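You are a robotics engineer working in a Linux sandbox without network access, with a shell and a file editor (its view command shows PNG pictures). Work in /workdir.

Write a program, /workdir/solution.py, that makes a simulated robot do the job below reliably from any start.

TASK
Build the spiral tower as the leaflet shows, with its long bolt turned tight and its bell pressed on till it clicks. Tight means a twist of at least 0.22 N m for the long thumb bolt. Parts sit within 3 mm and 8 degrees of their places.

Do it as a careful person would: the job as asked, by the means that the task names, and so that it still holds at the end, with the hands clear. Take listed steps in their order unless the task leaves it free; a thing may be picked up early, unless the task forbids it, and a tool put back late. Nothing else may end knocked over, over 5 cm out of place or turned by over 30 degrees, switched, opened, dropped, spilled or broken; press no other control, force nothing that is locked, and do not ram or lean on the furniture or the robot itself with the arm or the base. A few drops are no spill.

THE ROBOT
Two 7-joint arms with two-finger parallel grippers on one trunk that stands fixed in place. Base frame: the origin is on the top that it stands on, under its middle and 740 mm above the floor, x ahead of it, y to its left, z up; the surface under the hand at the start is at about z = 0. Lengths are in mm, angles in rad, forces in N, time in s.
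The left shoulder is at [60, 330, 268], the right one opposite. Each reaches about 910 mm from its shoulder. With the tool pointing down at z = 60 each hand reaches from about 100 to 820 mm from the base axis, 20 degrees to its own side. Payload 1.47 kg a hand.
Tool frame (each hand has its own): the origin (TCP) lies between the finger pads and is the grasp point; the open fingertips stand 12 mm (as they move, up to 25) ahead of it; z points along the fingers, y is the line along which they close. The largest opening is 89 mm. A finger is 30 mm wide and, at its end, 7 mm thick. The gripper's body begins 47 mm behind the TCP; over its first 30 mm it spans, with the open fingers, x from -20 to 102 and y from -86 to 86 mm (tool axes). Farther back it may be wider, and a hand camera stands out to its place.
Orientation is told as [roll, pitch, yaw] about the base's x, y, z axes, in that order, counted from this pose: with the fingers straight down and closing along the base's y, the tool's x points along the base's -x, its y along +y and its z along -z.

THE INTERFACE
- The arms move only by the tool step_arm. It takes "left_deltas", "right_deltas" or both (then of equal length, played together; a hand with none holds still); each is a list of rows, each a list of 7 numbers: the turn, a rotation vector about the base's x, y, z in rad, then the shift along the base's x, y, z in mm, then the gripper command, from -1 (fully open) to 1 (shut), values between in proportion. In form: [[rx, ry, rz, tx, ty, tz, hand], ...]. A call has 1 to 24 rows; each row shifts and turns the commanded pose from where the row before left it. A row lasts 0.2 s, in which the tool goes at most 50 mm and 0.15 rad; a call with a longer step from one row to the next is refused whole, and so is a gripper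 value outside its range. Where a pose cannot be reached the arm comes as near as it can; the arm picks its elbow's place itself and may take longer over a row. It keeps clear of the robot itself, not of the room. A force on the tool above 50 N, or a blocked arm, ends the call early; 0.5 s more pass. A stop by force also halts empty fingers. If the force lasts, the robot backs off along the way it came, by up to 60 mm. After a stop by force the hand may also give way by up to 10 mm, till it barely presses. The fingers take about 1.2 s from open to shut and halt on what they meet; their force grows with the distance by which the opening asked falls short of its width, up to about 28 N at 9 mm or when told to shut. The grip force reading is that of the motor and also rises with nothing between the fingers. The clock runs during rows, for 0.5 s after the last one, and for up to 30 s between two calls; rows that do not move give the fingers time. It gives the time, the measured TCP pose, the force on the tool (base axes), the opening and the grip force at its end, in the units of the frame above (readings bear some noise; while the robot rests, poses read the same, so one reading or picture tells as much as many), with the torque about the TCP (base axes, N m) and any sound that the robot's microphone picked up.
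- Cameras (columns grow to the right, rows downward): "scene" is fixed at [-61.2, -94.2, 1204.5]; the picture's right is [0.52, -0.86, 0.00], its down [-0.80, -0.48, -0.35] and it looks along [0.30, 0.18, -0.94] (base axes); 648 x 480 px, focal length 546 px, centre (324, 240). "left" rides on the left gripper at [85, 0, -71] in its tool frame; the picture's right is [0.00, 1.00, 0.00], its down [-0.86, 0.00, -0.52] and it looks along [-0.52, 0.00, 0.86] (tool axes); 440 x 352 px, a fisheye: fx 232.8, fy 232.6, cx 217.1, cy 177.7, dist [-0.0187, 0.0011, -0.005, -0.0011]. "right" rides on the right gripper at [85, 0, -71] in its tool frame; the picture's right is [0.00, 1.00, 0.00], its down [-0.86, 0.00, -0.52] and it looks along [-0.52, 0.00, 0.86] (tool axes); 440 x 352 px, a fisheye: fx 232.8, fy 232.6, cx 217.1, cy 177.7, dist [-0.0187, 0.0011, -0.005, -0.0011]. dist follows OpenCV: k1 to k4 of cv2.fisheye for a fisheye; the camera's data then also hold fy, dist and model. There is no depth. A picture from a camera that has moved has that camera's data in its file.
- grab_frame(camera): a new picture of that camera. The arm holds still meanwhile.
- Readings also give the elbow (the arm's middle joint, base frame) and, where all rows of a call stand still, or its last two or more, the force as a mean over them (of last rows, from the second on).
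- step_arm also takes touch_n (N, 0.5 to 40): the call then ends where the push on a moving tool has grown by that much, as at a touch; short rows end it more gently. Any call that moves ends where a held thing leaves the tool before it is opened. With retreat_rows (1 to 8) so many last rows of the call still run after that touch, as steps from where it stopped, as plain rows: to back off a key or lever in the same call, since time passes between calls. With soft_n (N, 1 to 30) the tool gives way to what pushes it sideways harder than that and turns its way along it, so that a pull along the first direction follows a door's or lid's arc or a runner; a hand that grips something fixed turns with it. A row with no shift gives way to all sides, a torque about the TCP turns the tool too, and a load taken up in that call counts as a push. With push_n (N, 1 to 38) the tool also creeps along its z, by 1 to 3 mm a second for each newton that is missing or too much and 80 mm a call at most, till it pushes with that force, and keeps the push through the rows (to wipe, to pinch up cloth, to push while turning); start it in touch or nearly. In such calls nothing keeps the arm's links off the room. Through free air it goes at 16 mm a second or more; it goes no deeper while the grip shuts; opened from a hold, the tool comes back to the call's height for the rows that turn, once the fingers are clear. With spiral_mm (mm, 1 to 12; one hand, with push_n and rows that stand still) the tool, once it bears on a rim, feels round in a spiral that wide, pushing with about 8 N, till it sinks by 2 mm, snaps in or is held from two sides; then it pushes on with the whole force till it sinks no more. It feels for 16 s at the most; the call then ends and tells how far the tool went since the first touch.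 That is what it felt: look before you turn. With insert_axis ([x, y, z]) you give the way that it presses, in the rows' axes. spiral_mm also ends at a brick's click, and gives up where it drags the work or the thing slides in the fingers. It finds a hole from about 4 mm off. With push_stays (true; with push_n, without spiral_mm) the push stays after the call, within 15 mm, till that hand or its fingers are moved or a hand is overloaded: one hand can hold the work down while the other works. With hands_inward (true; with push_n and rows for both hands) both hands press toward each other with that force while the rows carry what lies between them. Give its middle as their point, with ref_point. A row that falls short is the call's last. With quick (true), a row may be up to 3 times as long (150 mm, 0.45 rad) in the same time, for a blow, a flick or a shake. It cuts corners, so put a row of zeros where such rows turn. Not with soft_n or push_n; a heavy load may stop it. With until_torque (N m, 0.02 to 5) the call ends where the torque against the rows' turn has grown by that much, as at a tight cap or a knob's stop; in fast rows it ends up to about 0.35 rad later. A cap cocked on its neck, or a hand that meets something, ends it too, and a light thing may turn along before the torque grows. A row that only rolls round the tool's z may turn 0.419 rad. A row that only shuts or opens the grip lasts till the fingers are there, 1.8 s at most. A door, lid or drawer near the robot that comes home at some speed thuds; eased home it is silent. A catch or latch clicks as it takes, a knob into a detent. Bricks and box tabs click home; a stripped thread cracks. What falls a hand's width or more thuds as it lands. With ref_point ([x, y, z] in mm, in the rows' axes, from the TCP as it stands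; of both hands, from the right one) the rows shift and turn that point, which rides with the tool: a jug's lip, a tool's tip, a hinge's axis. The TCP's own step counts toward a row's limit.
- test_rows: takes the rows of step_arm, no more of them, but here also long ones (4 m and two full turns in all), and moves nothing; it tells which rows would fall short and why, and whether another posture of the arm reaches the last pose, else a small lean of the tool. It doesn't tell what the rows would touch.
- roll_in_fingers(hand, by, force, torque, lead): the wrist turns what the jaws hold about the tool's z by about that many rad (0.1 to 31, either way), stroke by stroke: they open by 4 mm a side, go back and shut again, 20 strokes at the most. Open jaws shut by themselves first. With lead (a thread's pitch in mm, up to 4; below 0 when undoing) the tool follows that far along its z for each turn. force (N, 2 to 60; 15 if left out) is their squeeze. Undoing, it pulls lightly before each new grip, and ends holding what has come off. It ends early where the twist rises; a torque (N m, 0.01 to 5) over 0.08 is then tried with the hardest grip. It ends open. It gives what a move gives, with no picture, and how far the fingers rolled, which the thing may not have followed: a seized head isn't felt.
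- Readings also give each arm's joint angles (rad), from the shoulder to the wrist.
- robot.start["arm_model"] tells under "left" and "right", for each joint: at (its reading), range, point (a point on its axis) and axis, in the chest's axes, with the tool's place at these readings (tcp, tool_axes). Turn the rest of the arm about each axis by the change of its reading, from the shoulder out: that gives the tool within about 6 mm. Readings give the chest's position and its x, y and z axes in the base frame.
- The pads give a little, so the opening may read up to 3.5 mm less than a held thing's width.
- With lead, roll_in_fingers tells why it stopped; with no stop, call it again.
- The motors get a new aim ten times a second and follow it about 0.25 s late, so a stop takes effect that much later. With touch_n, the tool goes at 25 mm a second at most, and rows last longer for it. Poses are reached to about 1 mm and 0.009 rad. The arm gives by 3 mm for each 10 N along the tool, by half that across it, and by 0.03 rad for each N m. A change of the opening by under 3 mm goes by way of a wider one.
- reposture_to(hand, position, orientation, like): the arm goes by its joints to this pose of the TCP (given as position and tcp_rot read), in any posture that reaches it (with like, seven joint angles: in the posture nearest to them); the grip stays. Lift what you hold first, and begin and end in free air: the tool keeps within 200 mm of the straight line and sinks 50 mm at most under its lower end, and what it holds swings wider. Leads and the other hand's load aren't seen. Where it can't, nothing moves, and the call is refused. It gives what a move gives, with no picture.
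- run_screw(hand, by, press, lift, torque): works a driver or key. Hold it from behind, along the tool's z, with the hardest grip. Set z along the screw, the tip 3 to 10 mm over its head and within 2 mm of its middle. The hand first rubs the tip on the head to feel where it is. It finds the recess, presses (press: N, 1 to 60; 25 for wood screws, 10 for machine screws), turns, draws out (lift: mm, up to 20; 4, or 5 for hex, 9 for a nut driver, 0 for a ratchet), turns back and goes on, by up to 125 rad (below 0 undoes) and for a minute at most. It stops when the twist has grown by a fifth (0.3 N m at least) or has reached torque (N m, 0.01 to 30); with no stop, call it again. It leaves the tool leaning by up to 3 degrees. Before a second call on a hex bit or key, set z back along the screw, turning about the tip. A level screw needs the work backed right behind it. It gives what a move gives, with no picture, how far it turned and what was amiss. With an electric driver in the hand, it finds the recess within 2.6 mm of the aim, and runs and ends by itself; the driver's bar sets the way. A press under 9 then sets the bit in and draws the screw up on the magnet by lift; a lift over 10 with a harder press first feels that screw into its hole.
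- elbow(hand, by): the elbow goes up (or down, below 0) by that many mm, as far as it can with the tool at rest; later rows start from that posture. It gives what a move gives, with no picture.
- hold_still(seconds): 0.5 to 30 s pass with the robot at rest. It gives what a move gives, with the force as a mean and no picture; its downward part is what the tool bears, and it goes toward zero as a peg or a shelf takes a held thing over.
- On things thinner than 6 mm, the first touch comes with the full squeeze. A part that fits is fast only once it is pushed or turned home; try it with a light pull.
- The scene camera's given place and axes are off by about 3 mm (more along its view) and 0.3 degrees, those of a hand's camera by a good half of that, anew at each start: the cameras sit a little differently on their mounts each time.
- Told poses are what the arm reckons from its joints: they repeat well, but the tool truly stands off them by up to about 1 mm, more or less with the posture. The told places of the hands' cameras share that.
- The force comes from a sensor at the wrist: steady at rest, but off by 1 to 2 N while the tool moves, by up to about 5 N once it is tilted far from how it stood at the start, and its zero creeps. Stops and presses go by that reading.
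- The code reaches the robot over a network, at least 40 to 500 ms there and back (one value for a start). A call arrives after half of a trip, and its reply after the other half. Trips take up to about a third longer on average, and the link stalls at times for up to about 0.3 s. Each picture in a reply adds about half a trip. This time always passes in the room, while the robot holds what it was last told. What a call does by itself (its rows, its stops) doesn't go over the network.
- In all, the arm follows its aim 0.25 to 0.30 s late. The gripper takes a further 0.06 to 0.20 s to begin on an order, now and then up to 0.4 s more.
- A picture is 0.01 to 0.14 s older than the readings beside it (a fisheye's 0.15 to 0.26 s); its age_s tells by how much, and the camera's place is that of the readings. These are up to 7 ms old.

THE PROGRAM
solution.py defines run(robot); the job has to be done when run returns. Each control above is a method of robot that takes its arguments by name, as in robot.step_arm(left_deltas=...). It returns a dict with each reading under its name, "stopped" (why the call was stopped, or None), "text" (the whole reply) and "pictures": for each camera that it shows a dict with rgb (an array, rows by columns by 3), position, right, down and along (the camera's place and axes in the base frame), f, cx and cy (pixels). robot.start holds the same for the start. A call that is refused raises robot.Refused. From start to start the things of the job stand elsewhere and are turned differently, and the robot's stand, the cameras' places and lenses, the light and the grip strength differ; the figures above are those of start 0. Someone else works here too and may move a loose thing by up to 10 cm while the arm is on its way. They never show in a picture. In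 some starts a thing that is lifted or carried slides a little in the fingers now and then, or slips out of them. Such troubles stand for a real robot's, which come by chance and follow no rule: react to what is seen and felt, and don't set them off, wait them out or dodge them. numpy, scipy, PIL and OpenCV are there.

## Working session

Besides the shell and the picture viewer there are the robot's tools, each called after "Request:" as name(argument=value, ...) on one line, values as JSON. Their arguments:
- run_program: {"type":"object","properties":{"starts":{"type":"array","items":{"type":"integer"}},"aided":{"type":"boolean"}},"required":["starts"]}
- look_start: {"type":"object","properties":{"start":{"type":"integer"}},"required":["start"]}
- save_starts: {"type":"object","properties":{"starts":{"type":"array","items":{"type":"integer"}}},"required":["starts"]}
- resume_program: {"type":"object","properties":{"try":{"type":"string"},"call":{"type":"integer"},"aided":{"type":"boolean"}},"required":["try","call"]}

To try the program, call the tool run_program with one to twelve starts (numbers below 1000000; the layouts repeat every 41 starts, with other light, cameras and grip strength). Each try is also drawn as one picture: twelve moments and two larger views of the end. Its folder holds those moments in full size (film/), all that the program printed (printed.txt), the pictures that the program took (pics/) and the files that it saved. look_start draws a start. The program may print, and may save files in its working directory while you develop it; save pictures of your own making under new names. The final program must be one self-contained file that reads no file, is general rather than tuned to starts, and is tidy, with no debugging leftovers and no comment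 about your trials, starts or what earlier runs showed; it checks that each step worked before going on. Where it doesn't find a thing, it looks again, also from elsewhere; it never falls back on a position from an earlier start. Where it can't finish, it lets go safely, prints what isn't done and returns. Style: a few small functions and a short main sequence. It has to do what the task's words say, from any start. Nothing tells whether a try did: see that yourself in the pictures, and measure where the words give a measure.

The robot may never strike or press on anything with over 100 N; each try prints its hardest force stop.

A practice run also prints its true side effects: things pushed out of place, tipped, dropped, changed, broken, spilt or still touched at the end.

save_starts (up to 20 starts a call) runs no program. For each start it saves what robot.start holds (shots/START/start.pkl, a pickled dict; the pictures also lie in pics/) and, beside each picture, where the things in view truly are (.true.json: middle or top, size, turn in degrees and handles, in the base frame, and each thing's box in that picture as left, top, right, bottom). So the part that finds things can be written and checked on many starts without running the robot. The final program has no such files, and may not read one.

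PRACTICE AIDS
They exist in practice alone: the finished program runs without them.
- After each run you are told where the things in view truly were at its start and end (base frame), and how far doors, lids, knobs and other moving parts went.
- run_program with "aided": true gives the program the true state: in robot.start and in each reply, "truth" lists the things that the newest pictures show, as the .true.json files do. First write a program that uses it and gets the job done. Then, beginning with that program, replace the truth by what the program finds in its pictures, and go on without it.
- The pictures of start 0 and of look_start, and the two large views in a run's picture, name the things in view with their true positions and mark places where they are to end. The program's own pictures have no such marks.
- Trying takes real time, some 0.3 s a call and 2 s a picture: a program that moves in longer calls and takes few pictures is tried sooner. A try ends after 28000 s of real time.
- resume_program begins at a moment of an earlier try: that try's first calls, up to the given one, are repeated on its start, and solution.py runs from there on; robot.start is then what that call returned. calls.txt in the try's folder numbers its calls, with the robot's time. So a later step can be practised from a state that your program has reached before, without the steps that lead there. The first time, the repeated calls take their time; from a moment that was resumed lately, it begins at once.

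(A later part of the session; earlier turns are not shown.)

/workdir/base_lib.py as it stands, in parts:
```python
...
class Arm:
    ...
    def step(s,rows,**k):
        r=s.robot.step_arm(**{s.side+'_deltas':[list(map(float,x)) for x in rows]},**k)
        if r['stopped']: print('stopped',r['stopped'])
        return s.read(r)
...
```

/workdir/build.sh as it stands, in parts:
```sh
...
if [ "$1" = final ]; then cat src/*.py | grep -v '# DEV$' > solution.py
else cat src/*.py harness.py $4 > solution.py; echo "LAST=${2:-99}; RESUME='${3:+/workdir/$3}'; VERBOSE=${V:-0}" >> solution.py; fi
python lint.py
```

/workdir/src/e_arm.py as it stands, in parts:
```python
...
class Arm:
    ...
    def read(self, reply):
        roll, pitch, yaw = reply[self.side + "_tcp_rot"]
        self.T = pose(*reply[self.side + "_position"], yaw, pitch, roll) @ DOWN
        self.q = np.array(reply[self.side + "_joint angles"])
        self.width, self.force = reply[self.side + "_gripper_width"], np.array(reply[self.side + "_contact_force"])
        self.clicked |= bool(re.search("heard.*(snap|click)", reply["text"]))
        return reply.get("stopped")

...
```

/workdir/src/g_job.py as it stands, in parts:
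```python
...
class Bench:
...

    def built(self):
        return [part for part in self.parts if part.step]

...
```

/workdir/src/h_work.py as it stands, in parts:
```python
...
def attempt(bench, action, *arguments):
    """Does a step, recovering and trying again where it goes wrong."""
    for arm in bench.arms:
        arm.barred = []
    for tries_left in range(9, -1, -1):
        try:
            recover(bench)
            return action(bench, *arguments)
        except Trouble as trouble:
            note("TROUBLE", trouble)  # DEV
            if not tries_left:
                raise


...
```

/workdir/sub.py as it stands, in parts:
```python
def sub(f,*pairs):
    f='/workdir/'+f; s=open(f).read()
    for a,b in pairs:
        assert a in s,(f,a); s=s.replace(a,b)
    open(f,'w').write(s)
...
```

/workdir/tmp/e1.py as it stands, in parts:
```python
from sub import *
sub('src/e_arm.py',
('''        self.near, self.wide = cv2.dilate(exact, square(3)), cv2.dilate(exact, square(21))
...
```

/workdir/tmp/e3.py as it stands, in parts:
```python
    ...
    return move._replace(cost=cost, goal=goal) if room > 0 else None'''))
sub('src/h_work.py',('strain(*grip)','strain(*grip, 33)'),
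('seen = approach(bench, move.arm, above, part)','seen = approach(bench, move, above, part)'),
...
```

Request:
run_program(starts=[24,25,26,27,29,30,28,23])

```text
start 24: the program ran to its end; ended at 1143 s after 580 calls; force stops 0; side effects: none; picture: runs/027_start24/film.png
truly, at the start (base frame, mm): spiral tower base middle [342.0, 54.0, 14.0], turned -8.0 degrees; foot drum middle [179.0, -75.0, 15.0], turned 179.0 degrees; catch cup middle [256.0, -499.0, 8.0], turned 139.0 degrees; run-out chute middle [497.0, -215.0, 21.0], turned 59.0 degrees; spiral ramp middle [234.0, 290.0, 15.0], turned 94.0 degrees; spiral ramp middle [353.0, 430.0, 15.0], turned -2.0 degrees; spiral ramp middle [344.0, -147.0, 15.0], turned 3.0 degrees; spiral ramp middle [455.0, 292.0, 15.0], turned 0.0 degrees; spiral ramp middle [450.0, 433.0, 15.0], turned 3.0 degrees; spiral ramp middle [256.0, 426.0, 15.0], turned 2.0 degrees; spiral ramp middle [358.0, 288.0, 15.0], turned -1.0 degrees; funnel bracket middle [264.0, -370.0, 15.0], turned -160.0 degrees; brass collar middle [590.0, -293.0, 4.0], turned -16.0 degrees; ball funnel middle [412.0, -337.0, 20.0], turned -77.0 degrees; bell post middle [587.0, -369.0, 22.0], turned -172.0 degrees; long thumb bolt middle [485.0, -104.0, 13.0], turned 155.0 degrees
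truly, at the end (base frame, mm): spiral tower base middle [342.0, 55.0, 14.0], turned -8.0 degrees; catch cup middle [397.0, 16.0, 30.0], turned -140.0 degrees; run-out chute middle [333.0, 24.0, 39.0], turned -8.0 degrees; spiral ramp middle [287.0, 76.0, 105.0], turned -8.0 degrees; spiral ramp middle [322.0, 72.0, 93.0], turned 172.0 degrees; spiral ramp middle [287.0, 76.0, 57.0], turned -8.0 degrees; spiral ramp middle [322.0, 72.0, 69.0], turned 172.0 degrees; spiral ramp middle [287.0, 76.0, 129.0], turned -8.0 degrees; spiral ramp middle [322.0, 72.0, 117.0], turned 172.0 degrees; spiral ramp middle [287.0, 76.0, 81.0], turned -8.0 degrees; funnel bracket middle [296.0, 94.0, 141.0], turned -9.0 degrees; brass collar middle [304.0, 73.0, 156.0], turned 34.0 degrees; ball funnel middle [288.0, 115.0, 160.0], turned -27.0 degrees; bell post middle [397.0, 16.0, 36.0], turned 89.0 degrees; long thumb bolt middle [304.0, 73.0, 99.0], turned -161.0 degrees; brass bell middle [397.0, 16.0, 56.0], turned 46.0 degrees

start 25: the program ran to its end; ended at 1020 s after 597 calls; force stops 0; side effects: none; picture: runs/027_start25/film.png
truly, at the start (base frame, mm): spiral tower base middle [298.0, 76.0, 14.0], turned -166.0 degrees; foot drum middle [191.0, -285.0, 15.0], turned 149.0 degrees; catch cup middle [270.0, -479.0, 8.0], turned 147.0 degrees; run-out chute middle [477.0, -29.0, 17.0], turned 30.0 degrees; spiral ramp middle [248.0, 292.0, 15.0], turned 97.0 degrees; spiral ramp middle [344.0, 446.0, 15.0], turned 2.0 degrees; spiral ramp middle [333.0, -144.0, 16.0], turned -73.0 degrees; spiral ramp middle [455.0, 314.0, 15.0], turned 4.0 degrees; spiral ramp middle [441.0, 454.0, 15.0], turned 7.0 degrees; spiral ramp middle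 [170.0, 436.0, 12.0], turned -74.0 degrees; spiral ramp middle [359.0, 304.0, 15.0], turned 3.0 degrees; funnel bracket middle [295.0, -354.0, 15.0], turned -59.0 degrees; brass collar middle [425.0, -387.0, 8.0], turned 163.0 degrees; ball funnel middle [475.0, 44.0, 16.0], turned 97.0 degrees; bell post middle [628.0, -274.0, 22.0], turned -68.0 degrees; long thumb bolt middle [403.0, -264.0, 13.0], turned -66.0 degrees
truly, at the end (base frame, mm): spiral tower base middle [296.0, 75.0, 14.0], turned -166.0 degrees; foot drum middle [338.0, 72.0, 37.0], turned 134.0 degrees; catch cup middle [230.0, 92.0, 30.0], turned -108.0 degrees; run-out chute middle [292.0, 107.0, 39.0], turned -166.0 degrees; spiral ramp middle [356.0, 77.0, 57.0], turned -165.0 degrees; spiral ramp middle [322.0, 67.0, 93.0], turned 15.0 degrees; spiral ramp middle [356.0, 76.0, 81.0], turned -165.0 degrees; spiral ramp middle [322.0, 68.0, 69.0], turned 15.0 degrees; spiral ramp middle [356.0, 77.0, 129.0], turned -165.0 degrees; spiral ramp middle [322.0, 68.0, 117.0], turned 15.0 degrees; spiral ramp middle [356.0, 77.0, 105.0], turned -165.0 degrees; funnel bracket middle [354.0, 57.0, 141.0], turned -165.0 degrees; brass collar middle [338.0, 73.0, 156.0], turned -144.0 degrees; ball funnel middle [370.0, 40.0, 160.0], turned 95.0 degrees; bell post middle [230.0, 91.0, 36.0], turned 7.0 degrees; long thumb bolt middle [338.0, 72.0, 99.0], turned -165.0 degrees

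start 26: the program ran to its end; ended at 1717 s after 771 calls; force stops 0; side effects: none; picture: runs/027_start26/film.png
truly, at the start (base frame, mm): spiral tower base middle [269.0, 107.0, 14.0], turned 166.0 degrees; foot drum middle [207.0, -44.0, 15.0], turned 14.0 degrees; catch cup middle [583.0, -220.0, 8.0], turned -166.0 degrees; run-out chute middle [234.0, -149.0, 21.0], turned 160.0 degrees; spiral ramp middle [463.0, 170.0, 11.0], turned -14.0 degrees; spiral ramp middle [366.0, 472.0, 15.0], turned -4.0 degrees; spiral ramp middle [365.0, -137.0, 15.0], turned 3.0 degrees; spiral ramp middle [463.0, 330.0, 15.0], turned -2.0 degrees; spiral ramp middle [598.0, 499.0, 11.0], turned 68.0 degrees; spiral ramp middle [165.0, 455.0, 11.0], turned -1.0 degrees; spiral ramp middle [261.0, 317.0, 15.0], turned 24.0 degrees; funnel bracket middle [589.0, -342.0, 11.0], turned -5.0 degrees; brass collar middle [437.0, -435.0, 4.0], turned 27.0 degrees; ball funnel middle [465.0, -4.0, 16.0], turned -112.0 degrees; bell post middle [610.0, -152.0, 22.0], turned 8.0 degrees; long thumb bolt middle [291.0, -372.0, 13.0], turned -42.0 degrees
truly, at the end (base frame, mm): spiral tower base middle [271.0, 109.0, 14.0], turned 167.0 degrees; catch cup middle [219.0, 154.0, 30.0], turned -103.0 degrees; run-out chute middle [283.0, 140.0, 39.0], turned 167.0 degrees; spiral ramp middle [325.0, 84.0, 57.0], turned 167.0 degrees; spiral ramp middle [290.0, 92.0, 117.0], turned -13.0 degrees; spiral ramp middle [325.0, 84.0, 105.0], turned 167.0 degrees; spiral ramp middle [290.0, 92.0, 69.0], turned -13.0 degrees; spiral ramp middle [325.0, 84.0, 129.0], turned 167.0 degrees; spiral ramp middle [290.0, 92.0, 93.0], turned -13.0 degrees; spiral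 ramp middle [325.0, 84.0, 81.0], turned 167.0 degrees; funnel bracket middle [315.0, 67.0, 141.0], turned 168.0 degrees; brass collar middle [308.0, 88.0, 156.0], turned 114.0 degrees; ball funnel middle [322.0, 45.0, 160.0], turned -126.0 degrees; long thumb bolt middle [307.0, 88.0, 99.0], turned -167.0 degrees; brass bell middle [220.0, 154.0, 56.0], turned 62.0 degrees

start 27: the program ran to its end; ended at 947 s after 567 calls; force stops 0; side effects: none; picture: runs/027_start27/film.png
truly, at the start (base frame, mm): spiral tower base middle [354.0, -177.0, 14.0], turned -10.0 degrees; foot drum middle [178.0, -437.0, 15.0], turned 114.0 degrees; catch cup middle [328.0, -734.0, 8.0], turned 49.0 degrees; run-out chute middle [128.0, -628.0, 17.0], turned -108.0 degrees; spiral ramp middle [269.0, 28.0, 15.0], turned 2.0 degrees; spiral ramp middle [355.0, 177.0, 15.0], turned 178.0 degrees; spiral ramp middle [301.0, -465.0, 15.0], turned -36.0 degrees; spiral ramp middle [463.0, 30.0, 15.0], turned -2.0 degrees; spiral ramp middle [463.0, 171.0, 15.0], turned 1.0 degrees; spiral ramp middle [174.0, -94.0, 11.0], turned 0.0 degrees; spiral ramp middle [366.0, 30.0, 15.0], turned -3.0 degrees; funnel bracket middle [253.0, -588.0, 15.0], turned -172.0 degrees; brass collar middle [398.0, -592.0, 8.0], turned 21.0 degrees; ball funnel middle [275.0, -331.0, 16.0], turned 8.0 degrees; bell post middle [505.0, -462.0, 26.0], turned -85.0 degrees; long thumb bolt middle [517.0, -601.0, 13.0], turned 36.0 degrees
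truly, at the end (base frame, mm): spiral tower base middle [354.0, -177.0, 14.0], turned -10.0 degrees; foot drum middle [317.0, -157.0, 37.0], turned 110.0 degrees; catch cup middle [407.0, -219.0, 30.0], turned 131.0 degrees; run-out chute middle [343.0, -207.0, 39.0], turned -10.0 degrees; spiral ramp middle [299.0, -154.0, 81.0], turned -10.0 degrees; spiral ramp middle [334.0, -160.0, 117.0], turned 170.0 degrees; spiral ramp middle [299.0, -154.0, 105.0], turned -10.0 degrees; spiral ramp middle [334.0, -161.0, 93.0], turned 170.0 degrees; spiral ramp middle [299.0, -154.0, 129.0], turned -10.0 degrees; spiral ramp middle [334.0, -161.0, 69.0], turned 170.0 degrees; spiral ramp middle [299.0, -154.0, 57.0], turned -10.0 degrees; funnel bracket middle [309.0, -136.0, 141.0], turned -10.0 degrees; ball funnel middle [301.0, -115.0, 160.0], turned 15.0 degrees; bell post middle [407.0, -219.0, 36.0], turned 164.0 degrees; long thumb bolt middle [317.0, -157.0, 99.0], turned -177.0 degrees; brass bell middle [407.0, -219.0, 56.0], turned 117.0 degrees

start 29: the program ran to its end; ended at 1545 s after 850 calls; force stops 0; side effects: none; picture: runs/027_start29/film.png
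truly, at the start (base frame, mm): spiral tower base middle [315.0, 126.0, 14.0], turned -90.0 degrees; foot drum middle [183.0, 161.0, 15.0], turned -125.0 degrees; catch cup middle [311.0, -448.0, 8.0], turned -46.0 degrees; run-out chute middle [268.0, -115.0, 21.0], turned 64.0 degrees; spiral ramp middle [432.0, 586.0, 13.0], turned 163.0 degrees; spiral ramp middle [323.0, 495.0, 15.0], turned -6.0 degrees; spiral ramp middle [362.0, -142.0, 15.0], turned -94.0 degrees; spiral ramp middle [462.0, 186.0, 11.0], turned -165.0 degrees; spiral ramp middle [548.0, 376.0, 11.0], turned 76.0 degrees; spiral ramp middle [152.0, 521.0, 14.0], turned -141.0 degrees; spiral ramp middle [318.0, 353.0, 15.0], turned -5.0 degrees; funnel bracket middle [582.0, -192.0, 11.0], turned 156.0 degrees; brass collar middle [332.0, -284.0, 8.0], turned 173.0 degrees; ball funnel middle [186.0, -31.0, 16.0], turned 46.0 degrees; bell post middle [186.0, -381.0, 22.0], turned 14.0 degrees; long thumb bolt middle [533.0, -337.0, 11.0], turned -131.0 degrees
truly, at the end (base frame, mm): spiral tower base middle [313.0, 132.0, 14.0], turned -87.0 degrees; catch cup middle [284.0, 71.0, 30.0], turned 38.0 degrees; run-out chute middle [281.0, 135.0, 39.0], turned -87.0 degrees; spiral ramp middle [324.0, 190.0, 129.0], turned -87.0 degrees; spiral ramp middle [326.0, 155.0, 93.0], turned 93.0 degrees; spiral ramp middle [324.0, 190.0, 81.0], turned -87.0 degrees; spiral ramp middle [325.0, 155.0, 69.0], turned 93.0 degrees; spiral ramp middle [324.0, 190.0, 105.0], turned -87.0 degrees; spiral ramp middle [326.0, 155.0, 117.0], turned 93.0 degrees; spiral ramp middle [323.0, 190.0, 57.0], turned -87.0 degrees; funnel bracket middle [343.0, 184.0, 141.0], turned -87.0 degrees; brass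 collar middle [324.0, 173.0, 156.0], turned -142.0 degrees; ball funnel middle [362.0, 196.0, 160.0], turned 148.0 degrees; bell post middle [284.0, 71.0, 36.0], turned 19.0 degrees; long thumb bolt middle [324.0, 172.0, 99.0], turned 132.0 degrees; brass bell middle [284.0, 71.0, 56.0], turned 26.0 degrees

start 30: the program ran to its end; ended at 1104 s after 618 calls; force stops 0; side effects: none; picture: runs/027_start30/film.png
truly, at the start (base frame, mm): spiral tower base middle [409.0, 105.0, 14.0], turned -95.0 degrees; foot drum middle [175.0, -23.0, 15.0], turned -52.0 degrees; catch cup middle [297.0, -446.0, 8.0], turned 90.0 degrees; run-out chute middle [181.0, -136.0, 17.0], turned 172.0 degrees; spiral ramp middle [178.0, 300.0, 14.0], turned -149.0 degrees; spiral ramp middle [414.0, 498.0, 15.0], turned 109.0 degrees; spiral ramp middle [365.0, -137.0, 15.0], turned 3.0 degrees; spiral ramp middle [448.0, 329.0, 15.0], turned -2.0 degrees; spiral ramp middle [594.0, 421.0, 11.0], turned -158.0 degrees; spiral ramp middle [254.0, 471.0, 15.0], turned 0.0 degrees; spiral ramp middle [351.0, 329.0, 15.0], turned -3.0 degrees; funnel bracket middle [384.0, -253.0, 15.0], turned 60.0 degrees; brass collar middle [166.0, -259.0, 4.0], turned -109.0 degrees; ball funnel middle [244.0, 166.0, 16.0], turned -117.0 degrees; bell post middle [184.0, -187.0, 22.0], turned 124.0 degrees; long thumb bolt middle [491.0, -407.0, 9.0], turned -28.0 degrees
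truly, at the end (base frame, mm): spiral tower base middle [408.0, 105.0, 14.0], turned -94.0 degrees; catch cup middle [372.0, 48.0, 30.0], turned 160.0 degrees; run-out chute middle [377.0, 111.0, 39.0], turned -94.0 degrees; spiral ramp middle [426.0, 161.0, 105.0], turned -95.0 degrees; spiral ramp middle [424.0, 126.0, 93.0], turned 85.0 degrees; spiral ramp middle [426.0, 161.0, 81.0], turned -95.0 degrees; spiral ramp middle [423.0, 126.0, 69.0], turned 85.0 degrees; spiral ramp middle [426.0, 161.0, 129.0], turned -94.0 degrees; spiral ramp middle [424.0, 126.0, 117.0], turned 86.0 degrees; spiral ramp middle [426.0, 161.0, 57.0], turned -95.0 degrees; funnel bracket middle [445.0, 153.0, 141.0], turned -94.0 degrees; brass collar middle [425.0, 144.0, 156.0], turned -51.0 degrees; ball funnel middle [466.0, 163.0, 160.0], turned -153.0 degrees; bell post middle [372.0, 47.0, 36.0], turned 121.0 degrees; long thumb bolt middle [424.0, 144.0, 99.0], turned 22.0 degrees; brass bell middle [372.0, 47.0, 56.0], turned -36.0 degrees

start 28: the program ran to its end; ended at 1233 s after 702 calls; force stops 0; side effects: none; picture: runs/027_start28/film.png
truly, at the start (base frame, mm): spiral tower base middle [201.0, 134.0, 14.0], turned 151.0 degrees; foot drum middle [119.0, -94.0, 15.0], turned -78.0 degrees; catch cup middle [307.0, -258.0, 12.0], turned -180.0 degrees; run-out chute middle [386.0, 46.0, 17.0], turned 103.0 degrees; spiral ramp middle [219.0, 378.0, 15.0], turned 2.0 degrees; spiral ramp middle [316.0, 522.0, 15.0], turned -4.0 degrees; spiral ramp middle [300.0, -71.0, 15.0], turned -155.0 degrees; spiral ramp middle [494.0, 415.0, 12.0], turned 77.0 degrees; spiral ramp middle [426.0, 561.0, 15.0], turned 22.0 degrees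; spiral ramp middle [98.0, 559.0, 11.0], turned -54.0 degrees; spiral ramp middle [408.0, 163.0, 11.0], turned -172.0 degrees; funnel bracket middle [544.0, -273.0, 11.0], turned 26.0 degrees; brass collar middle [188.0, -175.0, 8.0], turned 143.0 degrees; ball funnel middle [410.0, -60.0, 20.0], turned -90.0 degrees; bell post middle [91.0, -240.0, 22.0], turned 62.0 degrees; long thumb bolt middle [182.0, -323.0, 14.0], turned 18.0 degrees
truly, at the end (base frame, mm): spiral tower base middle [202.0, 136.0, 14.0], turned 152.0 degrees; catch cup middle [164.0, 192.0, 30.0], turned -101.0 degrees; run-out chute middle [221.0, 163.0, 39.0], turned 152.0 degrees; spiral ramp middle [248.0, 98.0, 105.0], turned 153.0 degrees; spiral ramp middle [217.0, 114.0, 69.0], turned -27.0 degrees; spiral ramp middle [248.0, 98.0, 81.0], turned 153.0 degrees; spiral ramp middle [217.0, 114.0, 93.0], turned -27.0 degrees; spiral ramp middle [247.0, 98.0, 129.0], turned 153.0 degrees; spiral ramp middle [216.0, 114.0, 117.0], turned -27.0 degrees; spiral ramp middle [248.0, 98.0, 57.0], turned 153.0 degrees; funnel bracket middle [233.0, 84.0, 141.0], turned 152.0 degrees; brass collar middle [231.0, 106.0, 156.0], turned 175.0 degrees; ball funnel middle [234.0, 61.0, 160.0], turned -58.0 degrees; long thumb bolt middle [232.0, 106.0, 99.0], turned -113.0 degrees; brass bell middle [164.0, 192.0, 56.0], turned -67.0 degrees

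start 23: the program ran to its end; ended at 1341 s after 616 calls; force stops 0; side effects: none; picture: runs/027_start23/film.png
truly, at the start (base frame, mm): spiral tower base middle [364.0, 27.0, 14.0], turned 179.0 degrees; foot drum middle [318.0, -103.0, 15.0], turned -91.0 degrees; catch cup middle [270.0, -395.0, 12.0], turned -90.0 degrees; run-out chute middle [591.0, -316.0, 17.0], turned -67.0 degrees; spiral ramp middle [169.0, 34.0, 11.0], turned 75.0 degrees; spiral ramp middle [171.0, 175.0, 11.0], turned 22.0 degrees; spiral ramp middle [365.0, -237.0, 15.0], turned 3.0 degrees; spiral ramp middle [458.0, 195.0, 15.0], turned 172.0 degrees; spiral ramp middle [577.0, 364.0, 11.0], turned 168.0 degrees; spiral ramp middle [252.0, 361.0, 15.0], turned 3.0 degrees; spiral ramp middle [357.0, 226.0, 15.0], turned 0.0 degrees; funnel bracket middle [361.0, -353.0, 15.0], turned -60.0 degrees; brass collar middle [257.0, -277.0, 8.0], turned 69.0 degrees; ball funnel middle [403.0, -121.0, 16.0], turned -34.0 degrees; bell post middle [440.0, -212.0, 26.0], turned 38.0 degrees; long thumb bolt middle [372.0, -533.0, 9.0], turned -122.0 degrees
truly, at the end (base frame, mm): spiral tower base middle [363.0, 27.0, 14.0], turned 178.0 degrees; catch cup middle [305.0, 61.0, 30.0], turned -79.0 degrees; run-out chute middle [369.0, 59.0, 39.0], turned 179.0 degrees; spiral ramp middle [421.0, 12.0, 57.0], turned 178.0 degrees; spiral ramp middle [386.0, 14.0, 93.0], turned -2.0 degrees; spiral ramp middle [421.0, 13.0, 105.0], turned 178.0 degrees; spiral ramp middle [386.0, 14.0, 69.0], turned -2.0 degrees; spiral ramp middle [421.0, 13.0, 129.0], turned 178.0 degrees; spiral ramp middle [385.0, 14.0, 117.0], turned -2.0 degrees; spiral ramp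 middle [421.0, 13.0, 81.0], turned 178.0 degrees; funnel bracket middle [413.0, -6.0, 141.0], turned 178.0 degrees; brass collar middle [404.0, 13.0, 156.0], turned 93.0 degrees; ball funnel middle [424.0, -26.0, 160.0], turned -23.0 degrees; bell post middle [304.0, 61.0, 36.0], turned 82.0 degrees; long thumb bolt middle [403.0, 13.0, 99.0], turned -36.0 degrees; brass bell middle [304.0, 61.0, 56.0], turned 0.0 degrees
```

```bash
cd /workdir; cat runs/027*/printed.txt; N=16 ./tr 027; grep -c . tmp/stress1.txt; grep NONE tmp/stress1.txt; grep -h -E 'route' runs/027*/log.txt | awk '{print $4,$5,$6}' | sort | uniq -c
```

```text
-- 027_start23
  s2 142 289s the fingers missed the chute
  s15 577 1269s spiral [-0.44  0.24 -0.14  0.    0.    0.  ]
-- 027_start24
  s12 432 738s REFUSED reposture_to it found no way there; nothing moved
  s14 509 1031s spiral [-2.16 -0.2  -1.41  0.   -0.01  0.  ]
-- 027_start25
  s0 50 113s REFUSED reposture_to it found no way there; nothing moved
  s2 139 236s spiral [-2.73 -1.17 -0.18  0.01  0.    0.01]
  s14 531 932s spiral [ 2.2  -0.9  -0.92 -0.   -0.    0.  ]
-- 027_start26
  s2 127 249s the fingers missed the chute
  s9 397 743s the green ramp does not sit on its seat
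  s11 554 1159s > reposture_to ['head pan, tilt: [0.106, 1.04]', 'stopped (right hand): the held
  s11 554 1159s stopped (right hand): the held thing left the tool; the commanded pose i
  s14 707 1612s spiral [ 0.72 -1.3  -1.39  0.   -0.    0.01]
-- 027_start27
-- 027_start28
  s0 79 155s spiral [-1.93 -1.6  -0.02  0.01 -0.01 -0.  ]
  s12 459 669s the fingers met something at the thumb bolt
  s14 609 1096s spiral [ 0.48 -0.66 -1.46  0.04 -0.    0.  ]
  s16 657 1165s REFUSED reposture_to it found no way there; nothing moved
  s16 659 1170s there is no clear way
-- 027_start29
  s2 125 198s > reposture_to ['heard: thud', 'stopped (left hand): the held thing left the too
  s2 125 198s stopped (left hand): the held thing left the tool; the commanded pose is
  s2 163 287s the chute has slid in the fingers
  s2 195 347s spiral [-1.16  1.6  -0.46  0.01 -0.01 -0.  ]
  s12 532 777s stopped in row 8 (right hand): the held thing left the tool; the command
  s14 640 1108s spiral [ 0.48  1.39 -1.99  0.01 -0.01  0.  ]
  s16 690 1171s stopped (left hand): the held thing left the tool; the commanded pose is
  s16 725 1266s stopped (right hand): the held thing left the tool; the commanded pose i
  s16 803 1453s stopped (left hand): the held thing left the tool; the commanded pose is
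-- 027_start30
  s0 73 150s spiral [-0.53 -0.16  0.29 -0.01 -0.03 -0.  ]
  s2 129 228s spiral [-0.29 -0.38  0.68  0.04 -0.   -0.  ]
  s7 273 418s the green ramp has slid in the fingers
  s14 552 1015s spiral [ 0.12  0.93 -0.92 -0.01 -0.01 -0.  ]
1355
024_start12 14 funnel [ 675. -453.] 1s NONE
023_start16 14 funnel [ 667. -263.] 1s NONE
019_start8 15 bell [ 683. -240.] 1s NONE
024_start12 14 funnel [ 681. -470.] 1s NONE
019_start5 10 funnel bracket [ 658. -694.] 1s NONE
024_start23 2 chute [ 663. -288.] 0s NONE
024_start28 10 funnel bracket [ 617. -305.] 1s NONE
023_start16 12 thumb bolt [ 295. -587.] 0s NONE
024_start12 10 funnel bracket [ 372. -793.] 1s NONE
023_start16 14 funnel [ 677. -284.] 1s NONE
019_start5 2 chute [ 361. -781.] 0s NONE
019_start8 15 bell [ 685. -304.] 1s NONE
      1 False 25 1
     10 True 0 1
```

```bash
cd /workdir; for f in runs/027*/log.txt; do echo $f; awk '/=== step/{s=$5} (s==16 && ($3=="insert"||$3=="after"||/snap/)) || $3=="roll" || /=== step 17/' $f | cut -c1-200; done
```

```text
runs/027_start23/log.txt
520 1165/2092 roll the twist at the wrist rose to the torque asked for [403.9  12.8 188.2]
607 1326/2321   > step_arm ['head pan, tilt: [-0.072, 1.047]', 'heard: snap']
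607 1326/2321 insert [ 3.18  2.65 -4.07  0.   -0.01 -0.  ] [-2.  -6.7 21.6]
613 1333/2339 after [0.59 0.3  0.17] 0.59 [ 0.38  0.19 -1.53  0.    0.01  0.  ] #94
613 1333/2339 === step 17 end
runs/027_start24/log.txt
482 982/1813 roll the twist at the wrist rose to the torque asked for [303.7  73.1 188.8]
570 1130/2067   > step_arm ['heard: snap']
570 1130/2067 insert [ 3.72  1.97 -3.99  0.   -0.01 -0.  ] [-3.  -5.5 22. ]
576 1137/2092 after [0.57 0.25 0.15] 0.57 [-0.05  0.46 -0.93  0.    0.01 -0.  ] #90
576 1137/2092 === step 17 end
runs/027_start25/log.txt
503 892/1778 roll the twist at the wrist rose to the torque asked for [339.1  72.5 186.5]
584 1009/1975   > step_arm ['heard: snap']
584 1009/1975 insert [ 1.34  2.88 -2.71 -0.   -0.    0.  ] [-5.  -9.4 27.8]
590 1015/1992 after [0.54 0.25 0.18] 0.54 [ 0.05 -0.04 -1.08 -0.01  0.01  0.  ] #93
590 1015/1992 === step 17 end
runs/027_start26/log.txt
652 1518/3659 roll the twist at the wrist rose to the torque asked for [307.   87.5 189.9]
763 1706/3929   > step_arm ['head pan, tilt: [0.106, 1.04]', 'heard: snap']
763 1706/3929 insert [ 2.66 -3.48 -3.22 -0.   -0.   -0.  ] [-1.2  1.4  4.1]
768 1710/3947 after [0.68 0.34 0.29] 0.68 [-0.43  0.46 -1.12  0.    0.    0.  ] #124
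768 1710/3947 === step 17 end
runs/027_start27/log.txt
472 819/1622 roll the twist at the wrist rose to the torque asked for [ 316.8 -156.1  191.8]
558 937/1844   > step_arm ['heard: snap']
558 937/1844 insert [ 5.22  0.7  -1.63 -0.   -0.01 -0.  ] [-5.  -3.  30.4]
564 942/1861 after [0.57 0.23 0.17] 0.57 [ 0.27  0.01 -0.81 -0.02 -0.01  0.  ] #87
564 942/1861 === step 17 end
runs/027_start28/log.txt
554 1012/2089 roll the twist at the wrist rose to the torque asked for [231.5 106.  187.6]
691 1222/2424   > step_arm ['heard: snap']
691 1222/2424 insert [ 0.75  5.16 -3.41  0.02 -0.   -0.  ] [-1.  -2.5 19.2]
697 1227/2437 after [0.61 0.27 0.24] 0.61 [ 0.18 -0.56 -1.75  0.01 -0.   -0.  ] #105
697 1227/2437 === step 17 end
runs/027_start29/log.txt
585 1034/2114 roll the twist at the wrist rose to the torque asked for [324.5 171.5 187.8]
841 1535/3045   > step_arm ['heard: snap']
841 1535/3045 insert [ 0.57  4.   -4.02  0.01  0.    0.  ] [-2.5 -4.4 22.9]
847 1540/3060 after [0.67 0.33 0.26] 0.67 [-0.27  0.14 -1.88  0.01  0.01  0.  ] #128
847 1540/3060 === step 17 end
runs/027_start30/log.txt
525 979/1891 roll the twist at the wrist rose to the torque asked for [424.5 143.9 188.3]
609 1094/2095   > step_arm ['head pan, tilt: [0.012, 1.049]', 'heard: snap']
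609 1094/2095 insert [ 1.44  3.84 -2.66  0.01 -0.    0.  ] [-4.5 -4.7 25.6]
615 1100/2110 after [0.65 0.27 0.24] 0.65 [ 0.31 -0.4  -1.91  0.    0.01  0.  ] #96
615 1100/2110 === step 17 end
```

View /workdir/runs/027_start25/film.png

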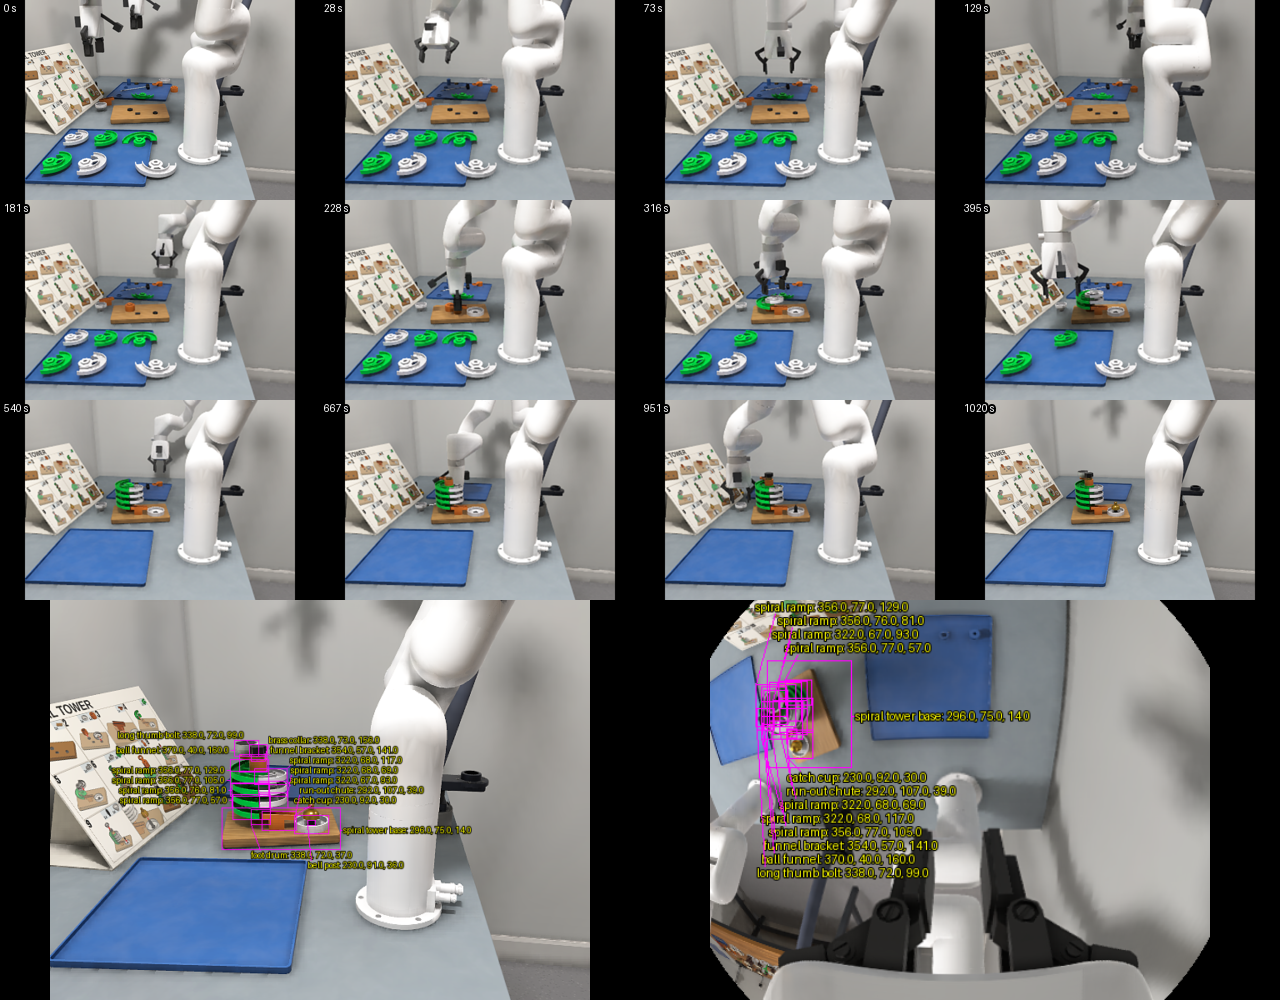

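```bash
cd /workdir; awk '($1>=378 && $1<=455)' runs/027_start26/log.txt | grep -v -e ' base ' -e 'head pan' | cut -c1-210; echo; awk '($1>=680 && $1<=845)' runs/027_start29/log.txt | grep -v ' base ' | cut -c1-190
```

```text
379 713/1184 insert [ 1.18 -1.98 -0.17 -0.    0.   -0.  ] [-1.   0.1 12. ]
384 718/1203 after [0.13 0.07 0.06] 0.13 [-0.09 -0.05 -0.11 -0.   -0.    0.01] #59
397 743/1230 after [0.16 0.14 0.09] 0.16 [-0.16  0.24  0.07 -0.   -0.01  0.02] #60
397 743/1231 after [0.3  0.24 0.21] 0.3 [-0.07  0.02  0.49 -0.01 -0.02 -0.02] #61
397 743/1232 after [0.19 0.13 0.14] 0.19 [ 0.32 -0.39  0.19  0.   -0.01 -0.01] #62
397 743/1232 TROUBLE the green ramp does not sit on its seat
408 772/1550 examine green ramp 13 0.23 831 [309.83 103.44 122.14] [ 0.06  0.23 -0.97] #63
408 772/1550 examine green ramp 13 0.39 825 [309.83 103.44 122.14] [ 0.06  0.23 -0.97] #64
408 772/1550 examine green ramp 13 0.37 928 [309.83 103.44 122.14] [ 0.06  0.23 -0.97] #65
412 812/1584 green [('green r', 379, 29, 35, 23), ('green r', 397, 42, 35, 22), ('green r', 351, 77, 116, 22), ('green r', 350, 72, 120, 20), ('green r', 359, 68, 145, 15), ('green r', 379, 57, 6, 15)]
427 842/1831 examine green ramp 5 0.22 542 [380.15  52.4   43.55] [-1.    0.07  0.04] #66
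427 842/1831 examine green ramp 5 0.07 339 [380.15  52.4   43.55] [-1.    0.07  0.04] #67
427 842/1831 examine green ramp 5 0.41 478 [380.15  52.4   43.55] [-1.    0.07  0.04] #68
444 908/2140 examine green ramp 8 0.01 635 [420.98  55.45  45.83] [ 0.97 -0.18  0.13] #69
444 908/2140 examine green ramp 8 0.28 934 [420.98  55.45  45.83] [ 0.97 -0.18  0.13] #70
444 908/2140 examine green ramp 8 0.01 648 [420.98  55.45  45.83] [ 0.97 -0.18  0.13] #71
449 948/2333 green [('green r', 353, 73, 116, 25), ('green r', 386, 49, 35, 22), ('green r', 351, 73, 120, 19), ('green r', 381, 35, 35, 19), ('green r', 360, 67, 145, 19), ('green r', 359, 62, 145, 14)]

685 1166/2318 down None [ 0.28 -0.42  0.28  0.   -0.   -0.  ] [-0.6 -0.1  0. ]
686 1167/2319 gripped 12.0
688 1168/2322 locate bell [0.58 0.55 0.57 0.54] [475.76  71.    -0.  ] [-0.66 -0.21  0.    0.   -0.    0.01] #104
690 1171/2325   > reposture_to ['stopped (left hand): the held thing left the tool; the commanded pose is now the measured one']
690 1171/2325   swing left [283.  71. 148.] dt 1.2 dq [-0.32  0.49  0.03 -0.5  -0.01  0.01  2.72]
690 1171/2325 TROUBLE stopped (left hand): the held thing left the tool; the commanded pose is now the measured one
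696 1178/2333 brass [('bell', 429, 72, 11, 49), ('bell', 438, 69, 14, 41), ('bell', 433, 70, 14, 33)]
709 1200/2449 examine bell 10 0.57 232 [429.82  72.2   12.04] [-0.85  0.22 -0.48] #105
709 1200/2449 examine bell 10 0.47 109 [429.82  72.2   12.04] [-0.85  0.22 -0.48] #106
709 1200/2449 examine bell 10 0.54 246 [429.82  72.2   12.04] [-0.85  0.22 -0.48] #107
709 1200/2477 plan right 3.78 False 33 [16.78  0.   -7.75] [-0.82  0.    0.57] [417.32  -2.45  19.47] -0.48
713 1234/2509 locate bell [0.84 0.78 0.83 0.76] [442.44  69.21  19.47] [ 0.14  0.29  0.27  0.    0.   -0.02] #108
713 1234/2535 plan right 3.11 False 33 [16.78 -0.   -7.75] [-0.82  0.    0.57] [417.27  -2.6   19.47] -0.48
720 1261/2557 down None [ 0.27  0.32 -0.3   0.   -0.    0.  ] [0.9 0.8 0.5]
721 1262/2558 gripped 33.2
723 1263/2561 locate bell [0.78 0.7  0.76 0.68] [442.11  69.9   19.46] [-0.32  0.69 -0.    0.    0.    0.04] #109
725 1266/2564   > reposture_to ['stopped (right hand): the held thing left the tool; the commanded pose is now the measured one']
725 1266/2564 TROUBLE stopped (right hand): the held thing left the tool; the commanded pose is now the measured one
731 1275/2577 brass [('bell', 441, 82, 11, 34), ('bell', 443, 86, 14, 33), ('bell', 441, 87, 14, 23)]
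744 1297/2695 examine bell 10 0.63 258 [441.68  83.94  12.05] [-0.62 -0.62 -0.48] #110
744 1297/2695 examine bell 10 0.58 206 [441.68  83.94  12.05] [-0.62 -0.62 -0.48] #111
744 1297/2695 examine bell 10 0.66 203 [441.68  83.94  12.05] [-0.62 -0.62 -0.48] #112
744 1297/2715 plan left 7.25 False 33 [19.79 -0.    9.3 ] [-0.97  0.   -0.26] [384.98 -22.95  10.69] 0.76
750 1337/2745 locate bell [0.51 0.51 0.49 0.49] [450.14  92.    19.38] [-0.62 -1.14  0.23  0.   -0.    0.02] #113
750 1337/2764 plan left 6.62 False 33 [19.79 -0.    9.3 ] [-0.97  0.   -0.26] [384.9  -22.86  10.69] 0.76
757 1364/2783 down None [ 0.07  0.1  -0.44 -0.   -0.    0.  ] [-0.4 -0.5 -0.5]
758 1366/2784 gripped 34.4
760 1366/2788 locate bell [0.52 0.47 0.5  0.46] [449.88  91.82  19.39] [-0.25 -0.18  0.    0.   -0.    0.01] #114
765 1374/2802 in hand 34.4 0.55 [-0.02 -0.02 -0.48  0.02 -0.01  0.02] #115
767 1379/2808 lay stopped in row 7 (left hand): the force on the too [ 0.48 -0.51  1.78 -0.   -0.    0.  ]
774 1388/2824 brass [('bell', 390, -19, 14, 57), ('bell', 391, -19, 14, 43), ('bell', 390, -10, 11, 32)]
786 1413/2868 examine bell 10 0.67 135 [391.04 -18.79  14.22] [-0.02 -0.    1.  ] #116
786 1413/2868 examine bell 10 0.6 134 [391.04 -18.79  14.22] [-0.02 -0.    1.  ] #117
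786 1413/2868 examine bell 10 0.74 133 [391.04 -18.79  14.22] [-0.02 -0.    1.  ] #118
786 1413/2871 plan left 2.48 True 12.2 [-0.    0.   44.42] [-0.  0. -1.] [283.44  70.06  42.63] 1.0
791 1439/2896 locate bell [0.69 0.65 0.66 0.63] [391.14 -18.9   -0.  ] [-0.23 -0.16  0.53 -0.    0.02 -0.01] #119
791 1439/2898 plan left 1.79 True 12.2 [ 0.    0.   44.42] [-0.  0. -1.] [283.44  70.06  42.63] 1.0
798 1449/2908 down None [-0.34  0.7   0.28 -0.   -0.   -0.  ] [-0.5 -0.1 -0.5]
799 1450/2909 gripped 11.6
801 1451/2912 locate bell [0.56 0.53 0.54 0.52] [390.83 -18.1   -0.  ] [-0.31  0.8   0.   -0.    0.   -0.  ] #120
803 1453/2915   > reposture_to ['stopped (left hand): the held thing left the tool; the commanded pose is now the measured one']
803 1453/2915   swing left [283.  70. 148.] dt 1.0 dq [-0.12  0.51  0.07 -0.43 -0.02 -0.08  0.79]
803 1453/2915 TROUBLE stopped (left hand): the held thing left the tool; the commanded pose is now the measured one
809 1463/2927 brass [('bell', 390, -18, 14, 65), ('bell', 390, -18, 14, 52), ('bell', 393, -10, 11, 31)]
821 1490/2976 examine bell 10 0.66 133 [389.9  -18.03  14.15] [-0.02  0.01  1.  ] #121
821 1490/2976 examine bell 10 0.64 134 [389.9  -18.03  14.15] [-0.02  0.01  1.  ] #122
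821 1490/2976 examine bell 10 0.74 134 [389.9  -18.03  14.15] [-0.02  0.01  1.  ] #123
821 1490/2979 plan right 2.68 True 12.2 [ 0.   -0.   44.42] [-0. -0. -1.] [283.44  70.06  42.63] 1.0
825 1513/2998 locate bell [0.76 0.71 0.74 0.69] [390.43 -18.3   -0.  ] [ 0.24 -0.16  0.59  0.01  0.02 -0.01] #124
825 1513/3000 plan right 2.24 True 12.2 [-0.    0.   44.42] [ 0.  0. -1.] [283.44  70.06  42.63] 1.0
831 1522/3010 down None [ 0.27 -0.2   0.48  0.   -0.   -0.  ] [1.  1.2 0. ]
832 1524/3012 gripped 12.0
834 1525/3014 locate bell [0.66 0.63 0.64 0.62] [390.94 -18.25  -0.  ] [ 0.51  0.05 -0.    0.    0.    0.01] #125
839 1529/3022 in hand 12.0 0.57 [-0.05  0.07 -0.75 -0.    0.    0.  ] #126
839 1529/3023 aim 0.38 36 [0.19 0.34 0.  ] #127
841 1535/3045   > step_arm ['heard: snap']
841 1535/3045 insert [ 0.57  4.   -4.02  0.01  0.    0.  ] [-2.5 -4.4 22.9]
```

```bash
cd /workdir; cat kk.py | head -30; OMP_NUM_THREADS=1 python kk.py 027_start26:59,60,61,62,63,64; awk '($1>=365 && $1<=400) || ($1>=449 && $1<=520)' runs/027_start26/log.txt | grep -v -e 'head pan' | cut -c1-210
```

```text
import sys; sys.path.insert(0,'/workdir')
from kv import *
ims=[]
for a in sys.argv[1:]:
    run,idx=a.split(':'); K=kept(run)
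    for i in idx.split(','):
        raw=i.endswith('r'); i=int(i.rstrip('r')); im=crop(view_of(K[i]),[(KN[K[i][3]].shape,K[i][4])],n=330)[0 if raw else 1]
        cv2.putText(im,f'{run[-2:]}:{i}',(5,15),0,.5,(0,255,255)); ims.append(im)
cv2.imwrite('/workdir/tmp/k.png',vlib.grid(ims,4))
367 689/1138 down None [-0.18  0.11 -0.3   0.   -0.    0.  ] [0.3 0.  0.2]
368 691/1141 gripped 74.0
370 692/1145 locate green ramp [0.62 0.57 0.6  0.56] [604.26 514.41   0.03] [-0.42 -0.58  0.01  0.    0.    0.05] #55
375 704/1165 in hand 73.2 0.42 [-0.06  0.22 -0.77  0.02 -0.    0.01] #56
375 704/1165 slid 0.56 [ 2.96 -0.15 -0.31 -0.   -0.    0.01] #57
375 704/1165 base 0.77 346 [ 0.4  -0.28 -0.12]
375 704/1166 aim 0.62 542 [0.58 0.19 0.36] #58
379 713/1184 insert [ 1.18 -1.98 -0.17 -0.    0.   -0.  ] [-1.   0.1 12. ]
384 718/1203 base 0.73 346 [-0.19  0.    0.  ]
384 718/1203 after [0.13 0.07 0.06] 0.13 [-0.09 -0.05 -0.11 -0.   -0.    0.01] #59
397 743/1230 base 0.75 486 [-0.01 -0.16 -0.1 ]
397 743/1230 after [0.16 0.14 0.09] 0.16 [-0.16  0.24  0.07 -0.   -0.01  0.02] #60
397 743/1230 base 0.8 289 [-0.18  0.08 -0.01]
397 743/1231 after [0.3  0.24 0.21] 0.3 [-0.07  0.02  0.49 -0.01 -0.02 -0.02] #61
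397 743/1231 base 0.68 431 [ 1.2   1.9  -0.04]
397 743/1232 after [0.19 0.13 0.14] 0.19 [ 0.32 -0.39  0.19  0.   -0.01 -0.01] #62
397 743/1232 TROUBLE the green ramp does not sit on its seat
449 948/2333 green [('green r', 353, 73, 116, 25), ('green r', 386, 49, 35, 22), ('green r', 351, 73, 120, 19), ('green r', 381, 35, 35, 19), ('green r', 360, 67, 145, 19), ('green r', 359, 62, 145, 14)]
459 976/2659 examine green ramp 8 0.61 934 [358.12  75.54 113.65] [ 0.44 -0.09  0.89] #72
459 976/2659 examine green ramp 8 0.64 889 [358.12  75.54 113.65] [ 0.44 -0.09  0.89] #73
459 976/2659 examine green ramp 8 0.58 938 [358.12  75.54 113.65] [ 0.44 -0.09  0.89] #74
459 976/2661 plan right 4.56 False 24 [-6.35 43.77 36.92] [-0.  0. -1.] [423.18  85.24   0.  ] 1.0
463 1013/2686 locate green ramp [0.7  0.65] [336.88  79.53 112.22] [ 0.2   1.39 -0.   -0.    0.   -0.03] #75
463 1013/2687 plan right 4.19 False 24 [-9.28 42.32 38.57] [ 0. -0. -1.] [423.22  85.57   0.  ] 1.0
467 1022/2693 down None [ 0.23 -0.1  -0.32  0.   -0.   -0.  ] [ 1.5  0.4 -1.2]
468 1024/2698 gripped 22.0
470 1025/2708 locate green ramp [0.67 0.62] [337.36  80.25 112.26] [ 0.49  0.71  0.05 -0.   -0.    0.01] #76
475 1034/2726 in hand 22.0 0.69 [ 0.31 -0.47  0.16 -0.01  0.01  0.  ] #77
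477 1040/2732 lay None [ 0.53  0.17  0.3   0.01 -0.    0.  ]
479 1043/2735 plan right 3.26 True 22 [ 0.   -0.   37.16] [ 0.  0. -1.] [305.41  86.72 117.89] 1.0
484 1048/2742 locate green ramp [0.7  0.65 0.69 0.63] [423.24  86.64   0.01] [ 0.03  1.07  0.01 -0.   -0.    0.01] #78
484 1048/2743 plan right 2.58 True 22 [-0.    0.   37.16] [-0. -0. -1.] [305.41  86.72 117.89] 1.0
488 1058/2751 down None [ 0.36  0.55  0.32 -0.01  0.    0.  ] [ 1.4 -0.3  0.6]
489 1059/2753 gripped 22.0
491 1060/2758 locate green ramp [0.68 0.64 0.67 0.62] [423.21  86.57   0.04] [-0.04 -0.08  0.02 -0.   -0.    0.01] #79
496 1068/2775 in hand 22.0 0.69 [ 0.03  0.33  0.72  0.    0.01 -0.02] #80
496 1068/2775 base 0.8 354 [-0.08 -0.43 -0.13]
496 1068/2775 aim 0.39 231 [-0.11 -0.13 -1.02] #81
501 1077/2799 insert [ 0.95  1.28  0.58  0.   -0.   -0.01] [ 0.9 -0.3  1.5]
505 1081/2808 base 0.77 379 [ 0.28  0.13 -0.02]
505 1081/2808 after [0.7  0.6  0.39] 0.7 [ 0.    0.3   0.67  0.01 -0.    0.  ] #82
505 1081/2808 === step 10 funnel bracket
505 1081/2809 plan right 1.69 True 34 [-0.    0.   32.42] [ 0. -0. -1.] [305.64  86.28 129.86] 1.0
511 1092/2821 locate funnel bracket [0.66 0.62 0.65 0.6 ] [ 599.65 -361.61    0.  ] [-0.6   0.49  0.    0.   -0.    0.02] #83
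511 1092/2822 plan right 1.04 True 34 [ 0.    0.   32.42] [-0. -0. -1.] [305.64  86.28 129.86] 1.0
518 1104/2832 down None [-0.25 -0.59  0.18 -0.    0.   -0.  ] [ 1.3 -0.3  0.4]
519 1106/2834 gripped 33.5
```

View /workdir/tmp/k.png

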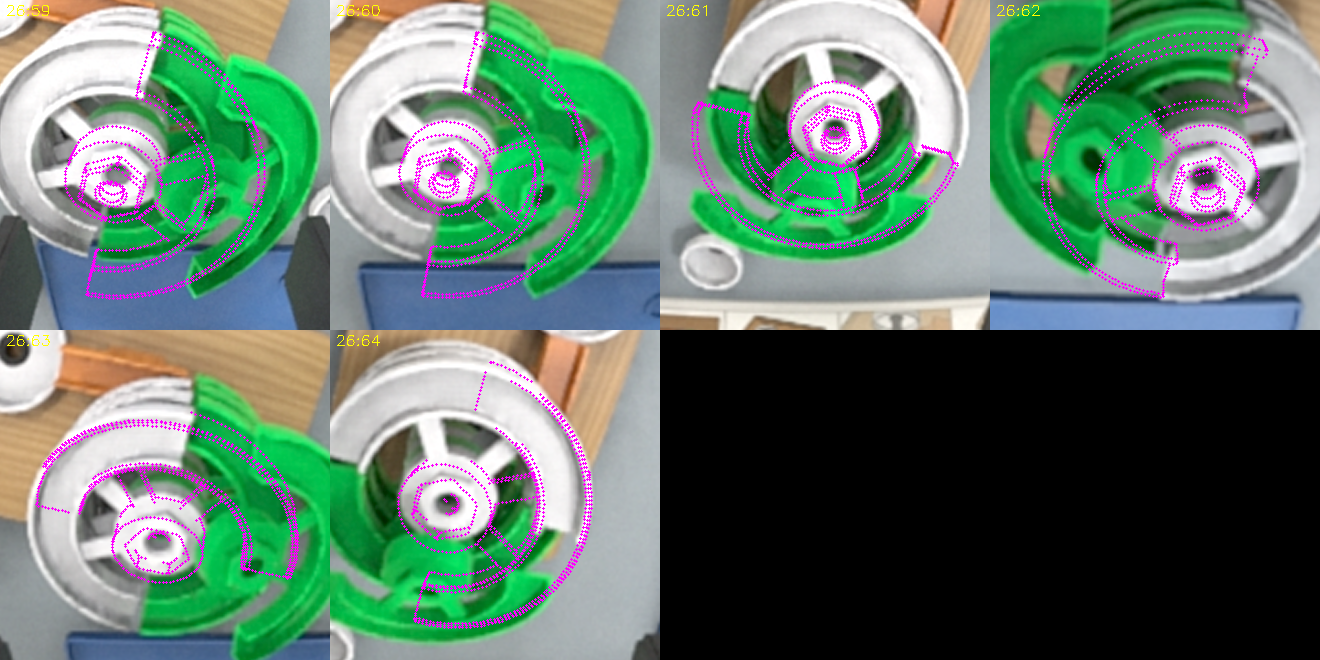

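```bash
cd /workdir; pkill -f stress.py; cat > tmp/e2.py <<'EOF'
from sub import *
sub('src/e_arm.py',
('''        self.clicked |= bool(''','''        self.time = reply["time_s"]
        self.clicked |= bool('''))
sub('src/g_job.py',('''    def built(self):''','''    def now(self):
        return max(arm.time for arm in self.arms)

    def built(self):'''))
sub('src/h_work.py',
('''    """Does a step, recovering and trying again where it goes wrong."""
''','''    """Does a step, recovering and trying again where it goes wrong, for a quarter of an hour at most."""
    deadline = bench.now() + 900
'''),
('''            if not tries_left:''','''            if not tries_left or bench.now() > deadline:'''))
sub('harness.py',("+ 750;","+ 1100;"))
EOF
PYTHONPATH=. python tmp/e2.py; ./build.sh dev
rm -f tmp/none_*x; df -h /workdir | tail -1
```

```text
/dev/vda        252G  5.4G   76G   7% /
```

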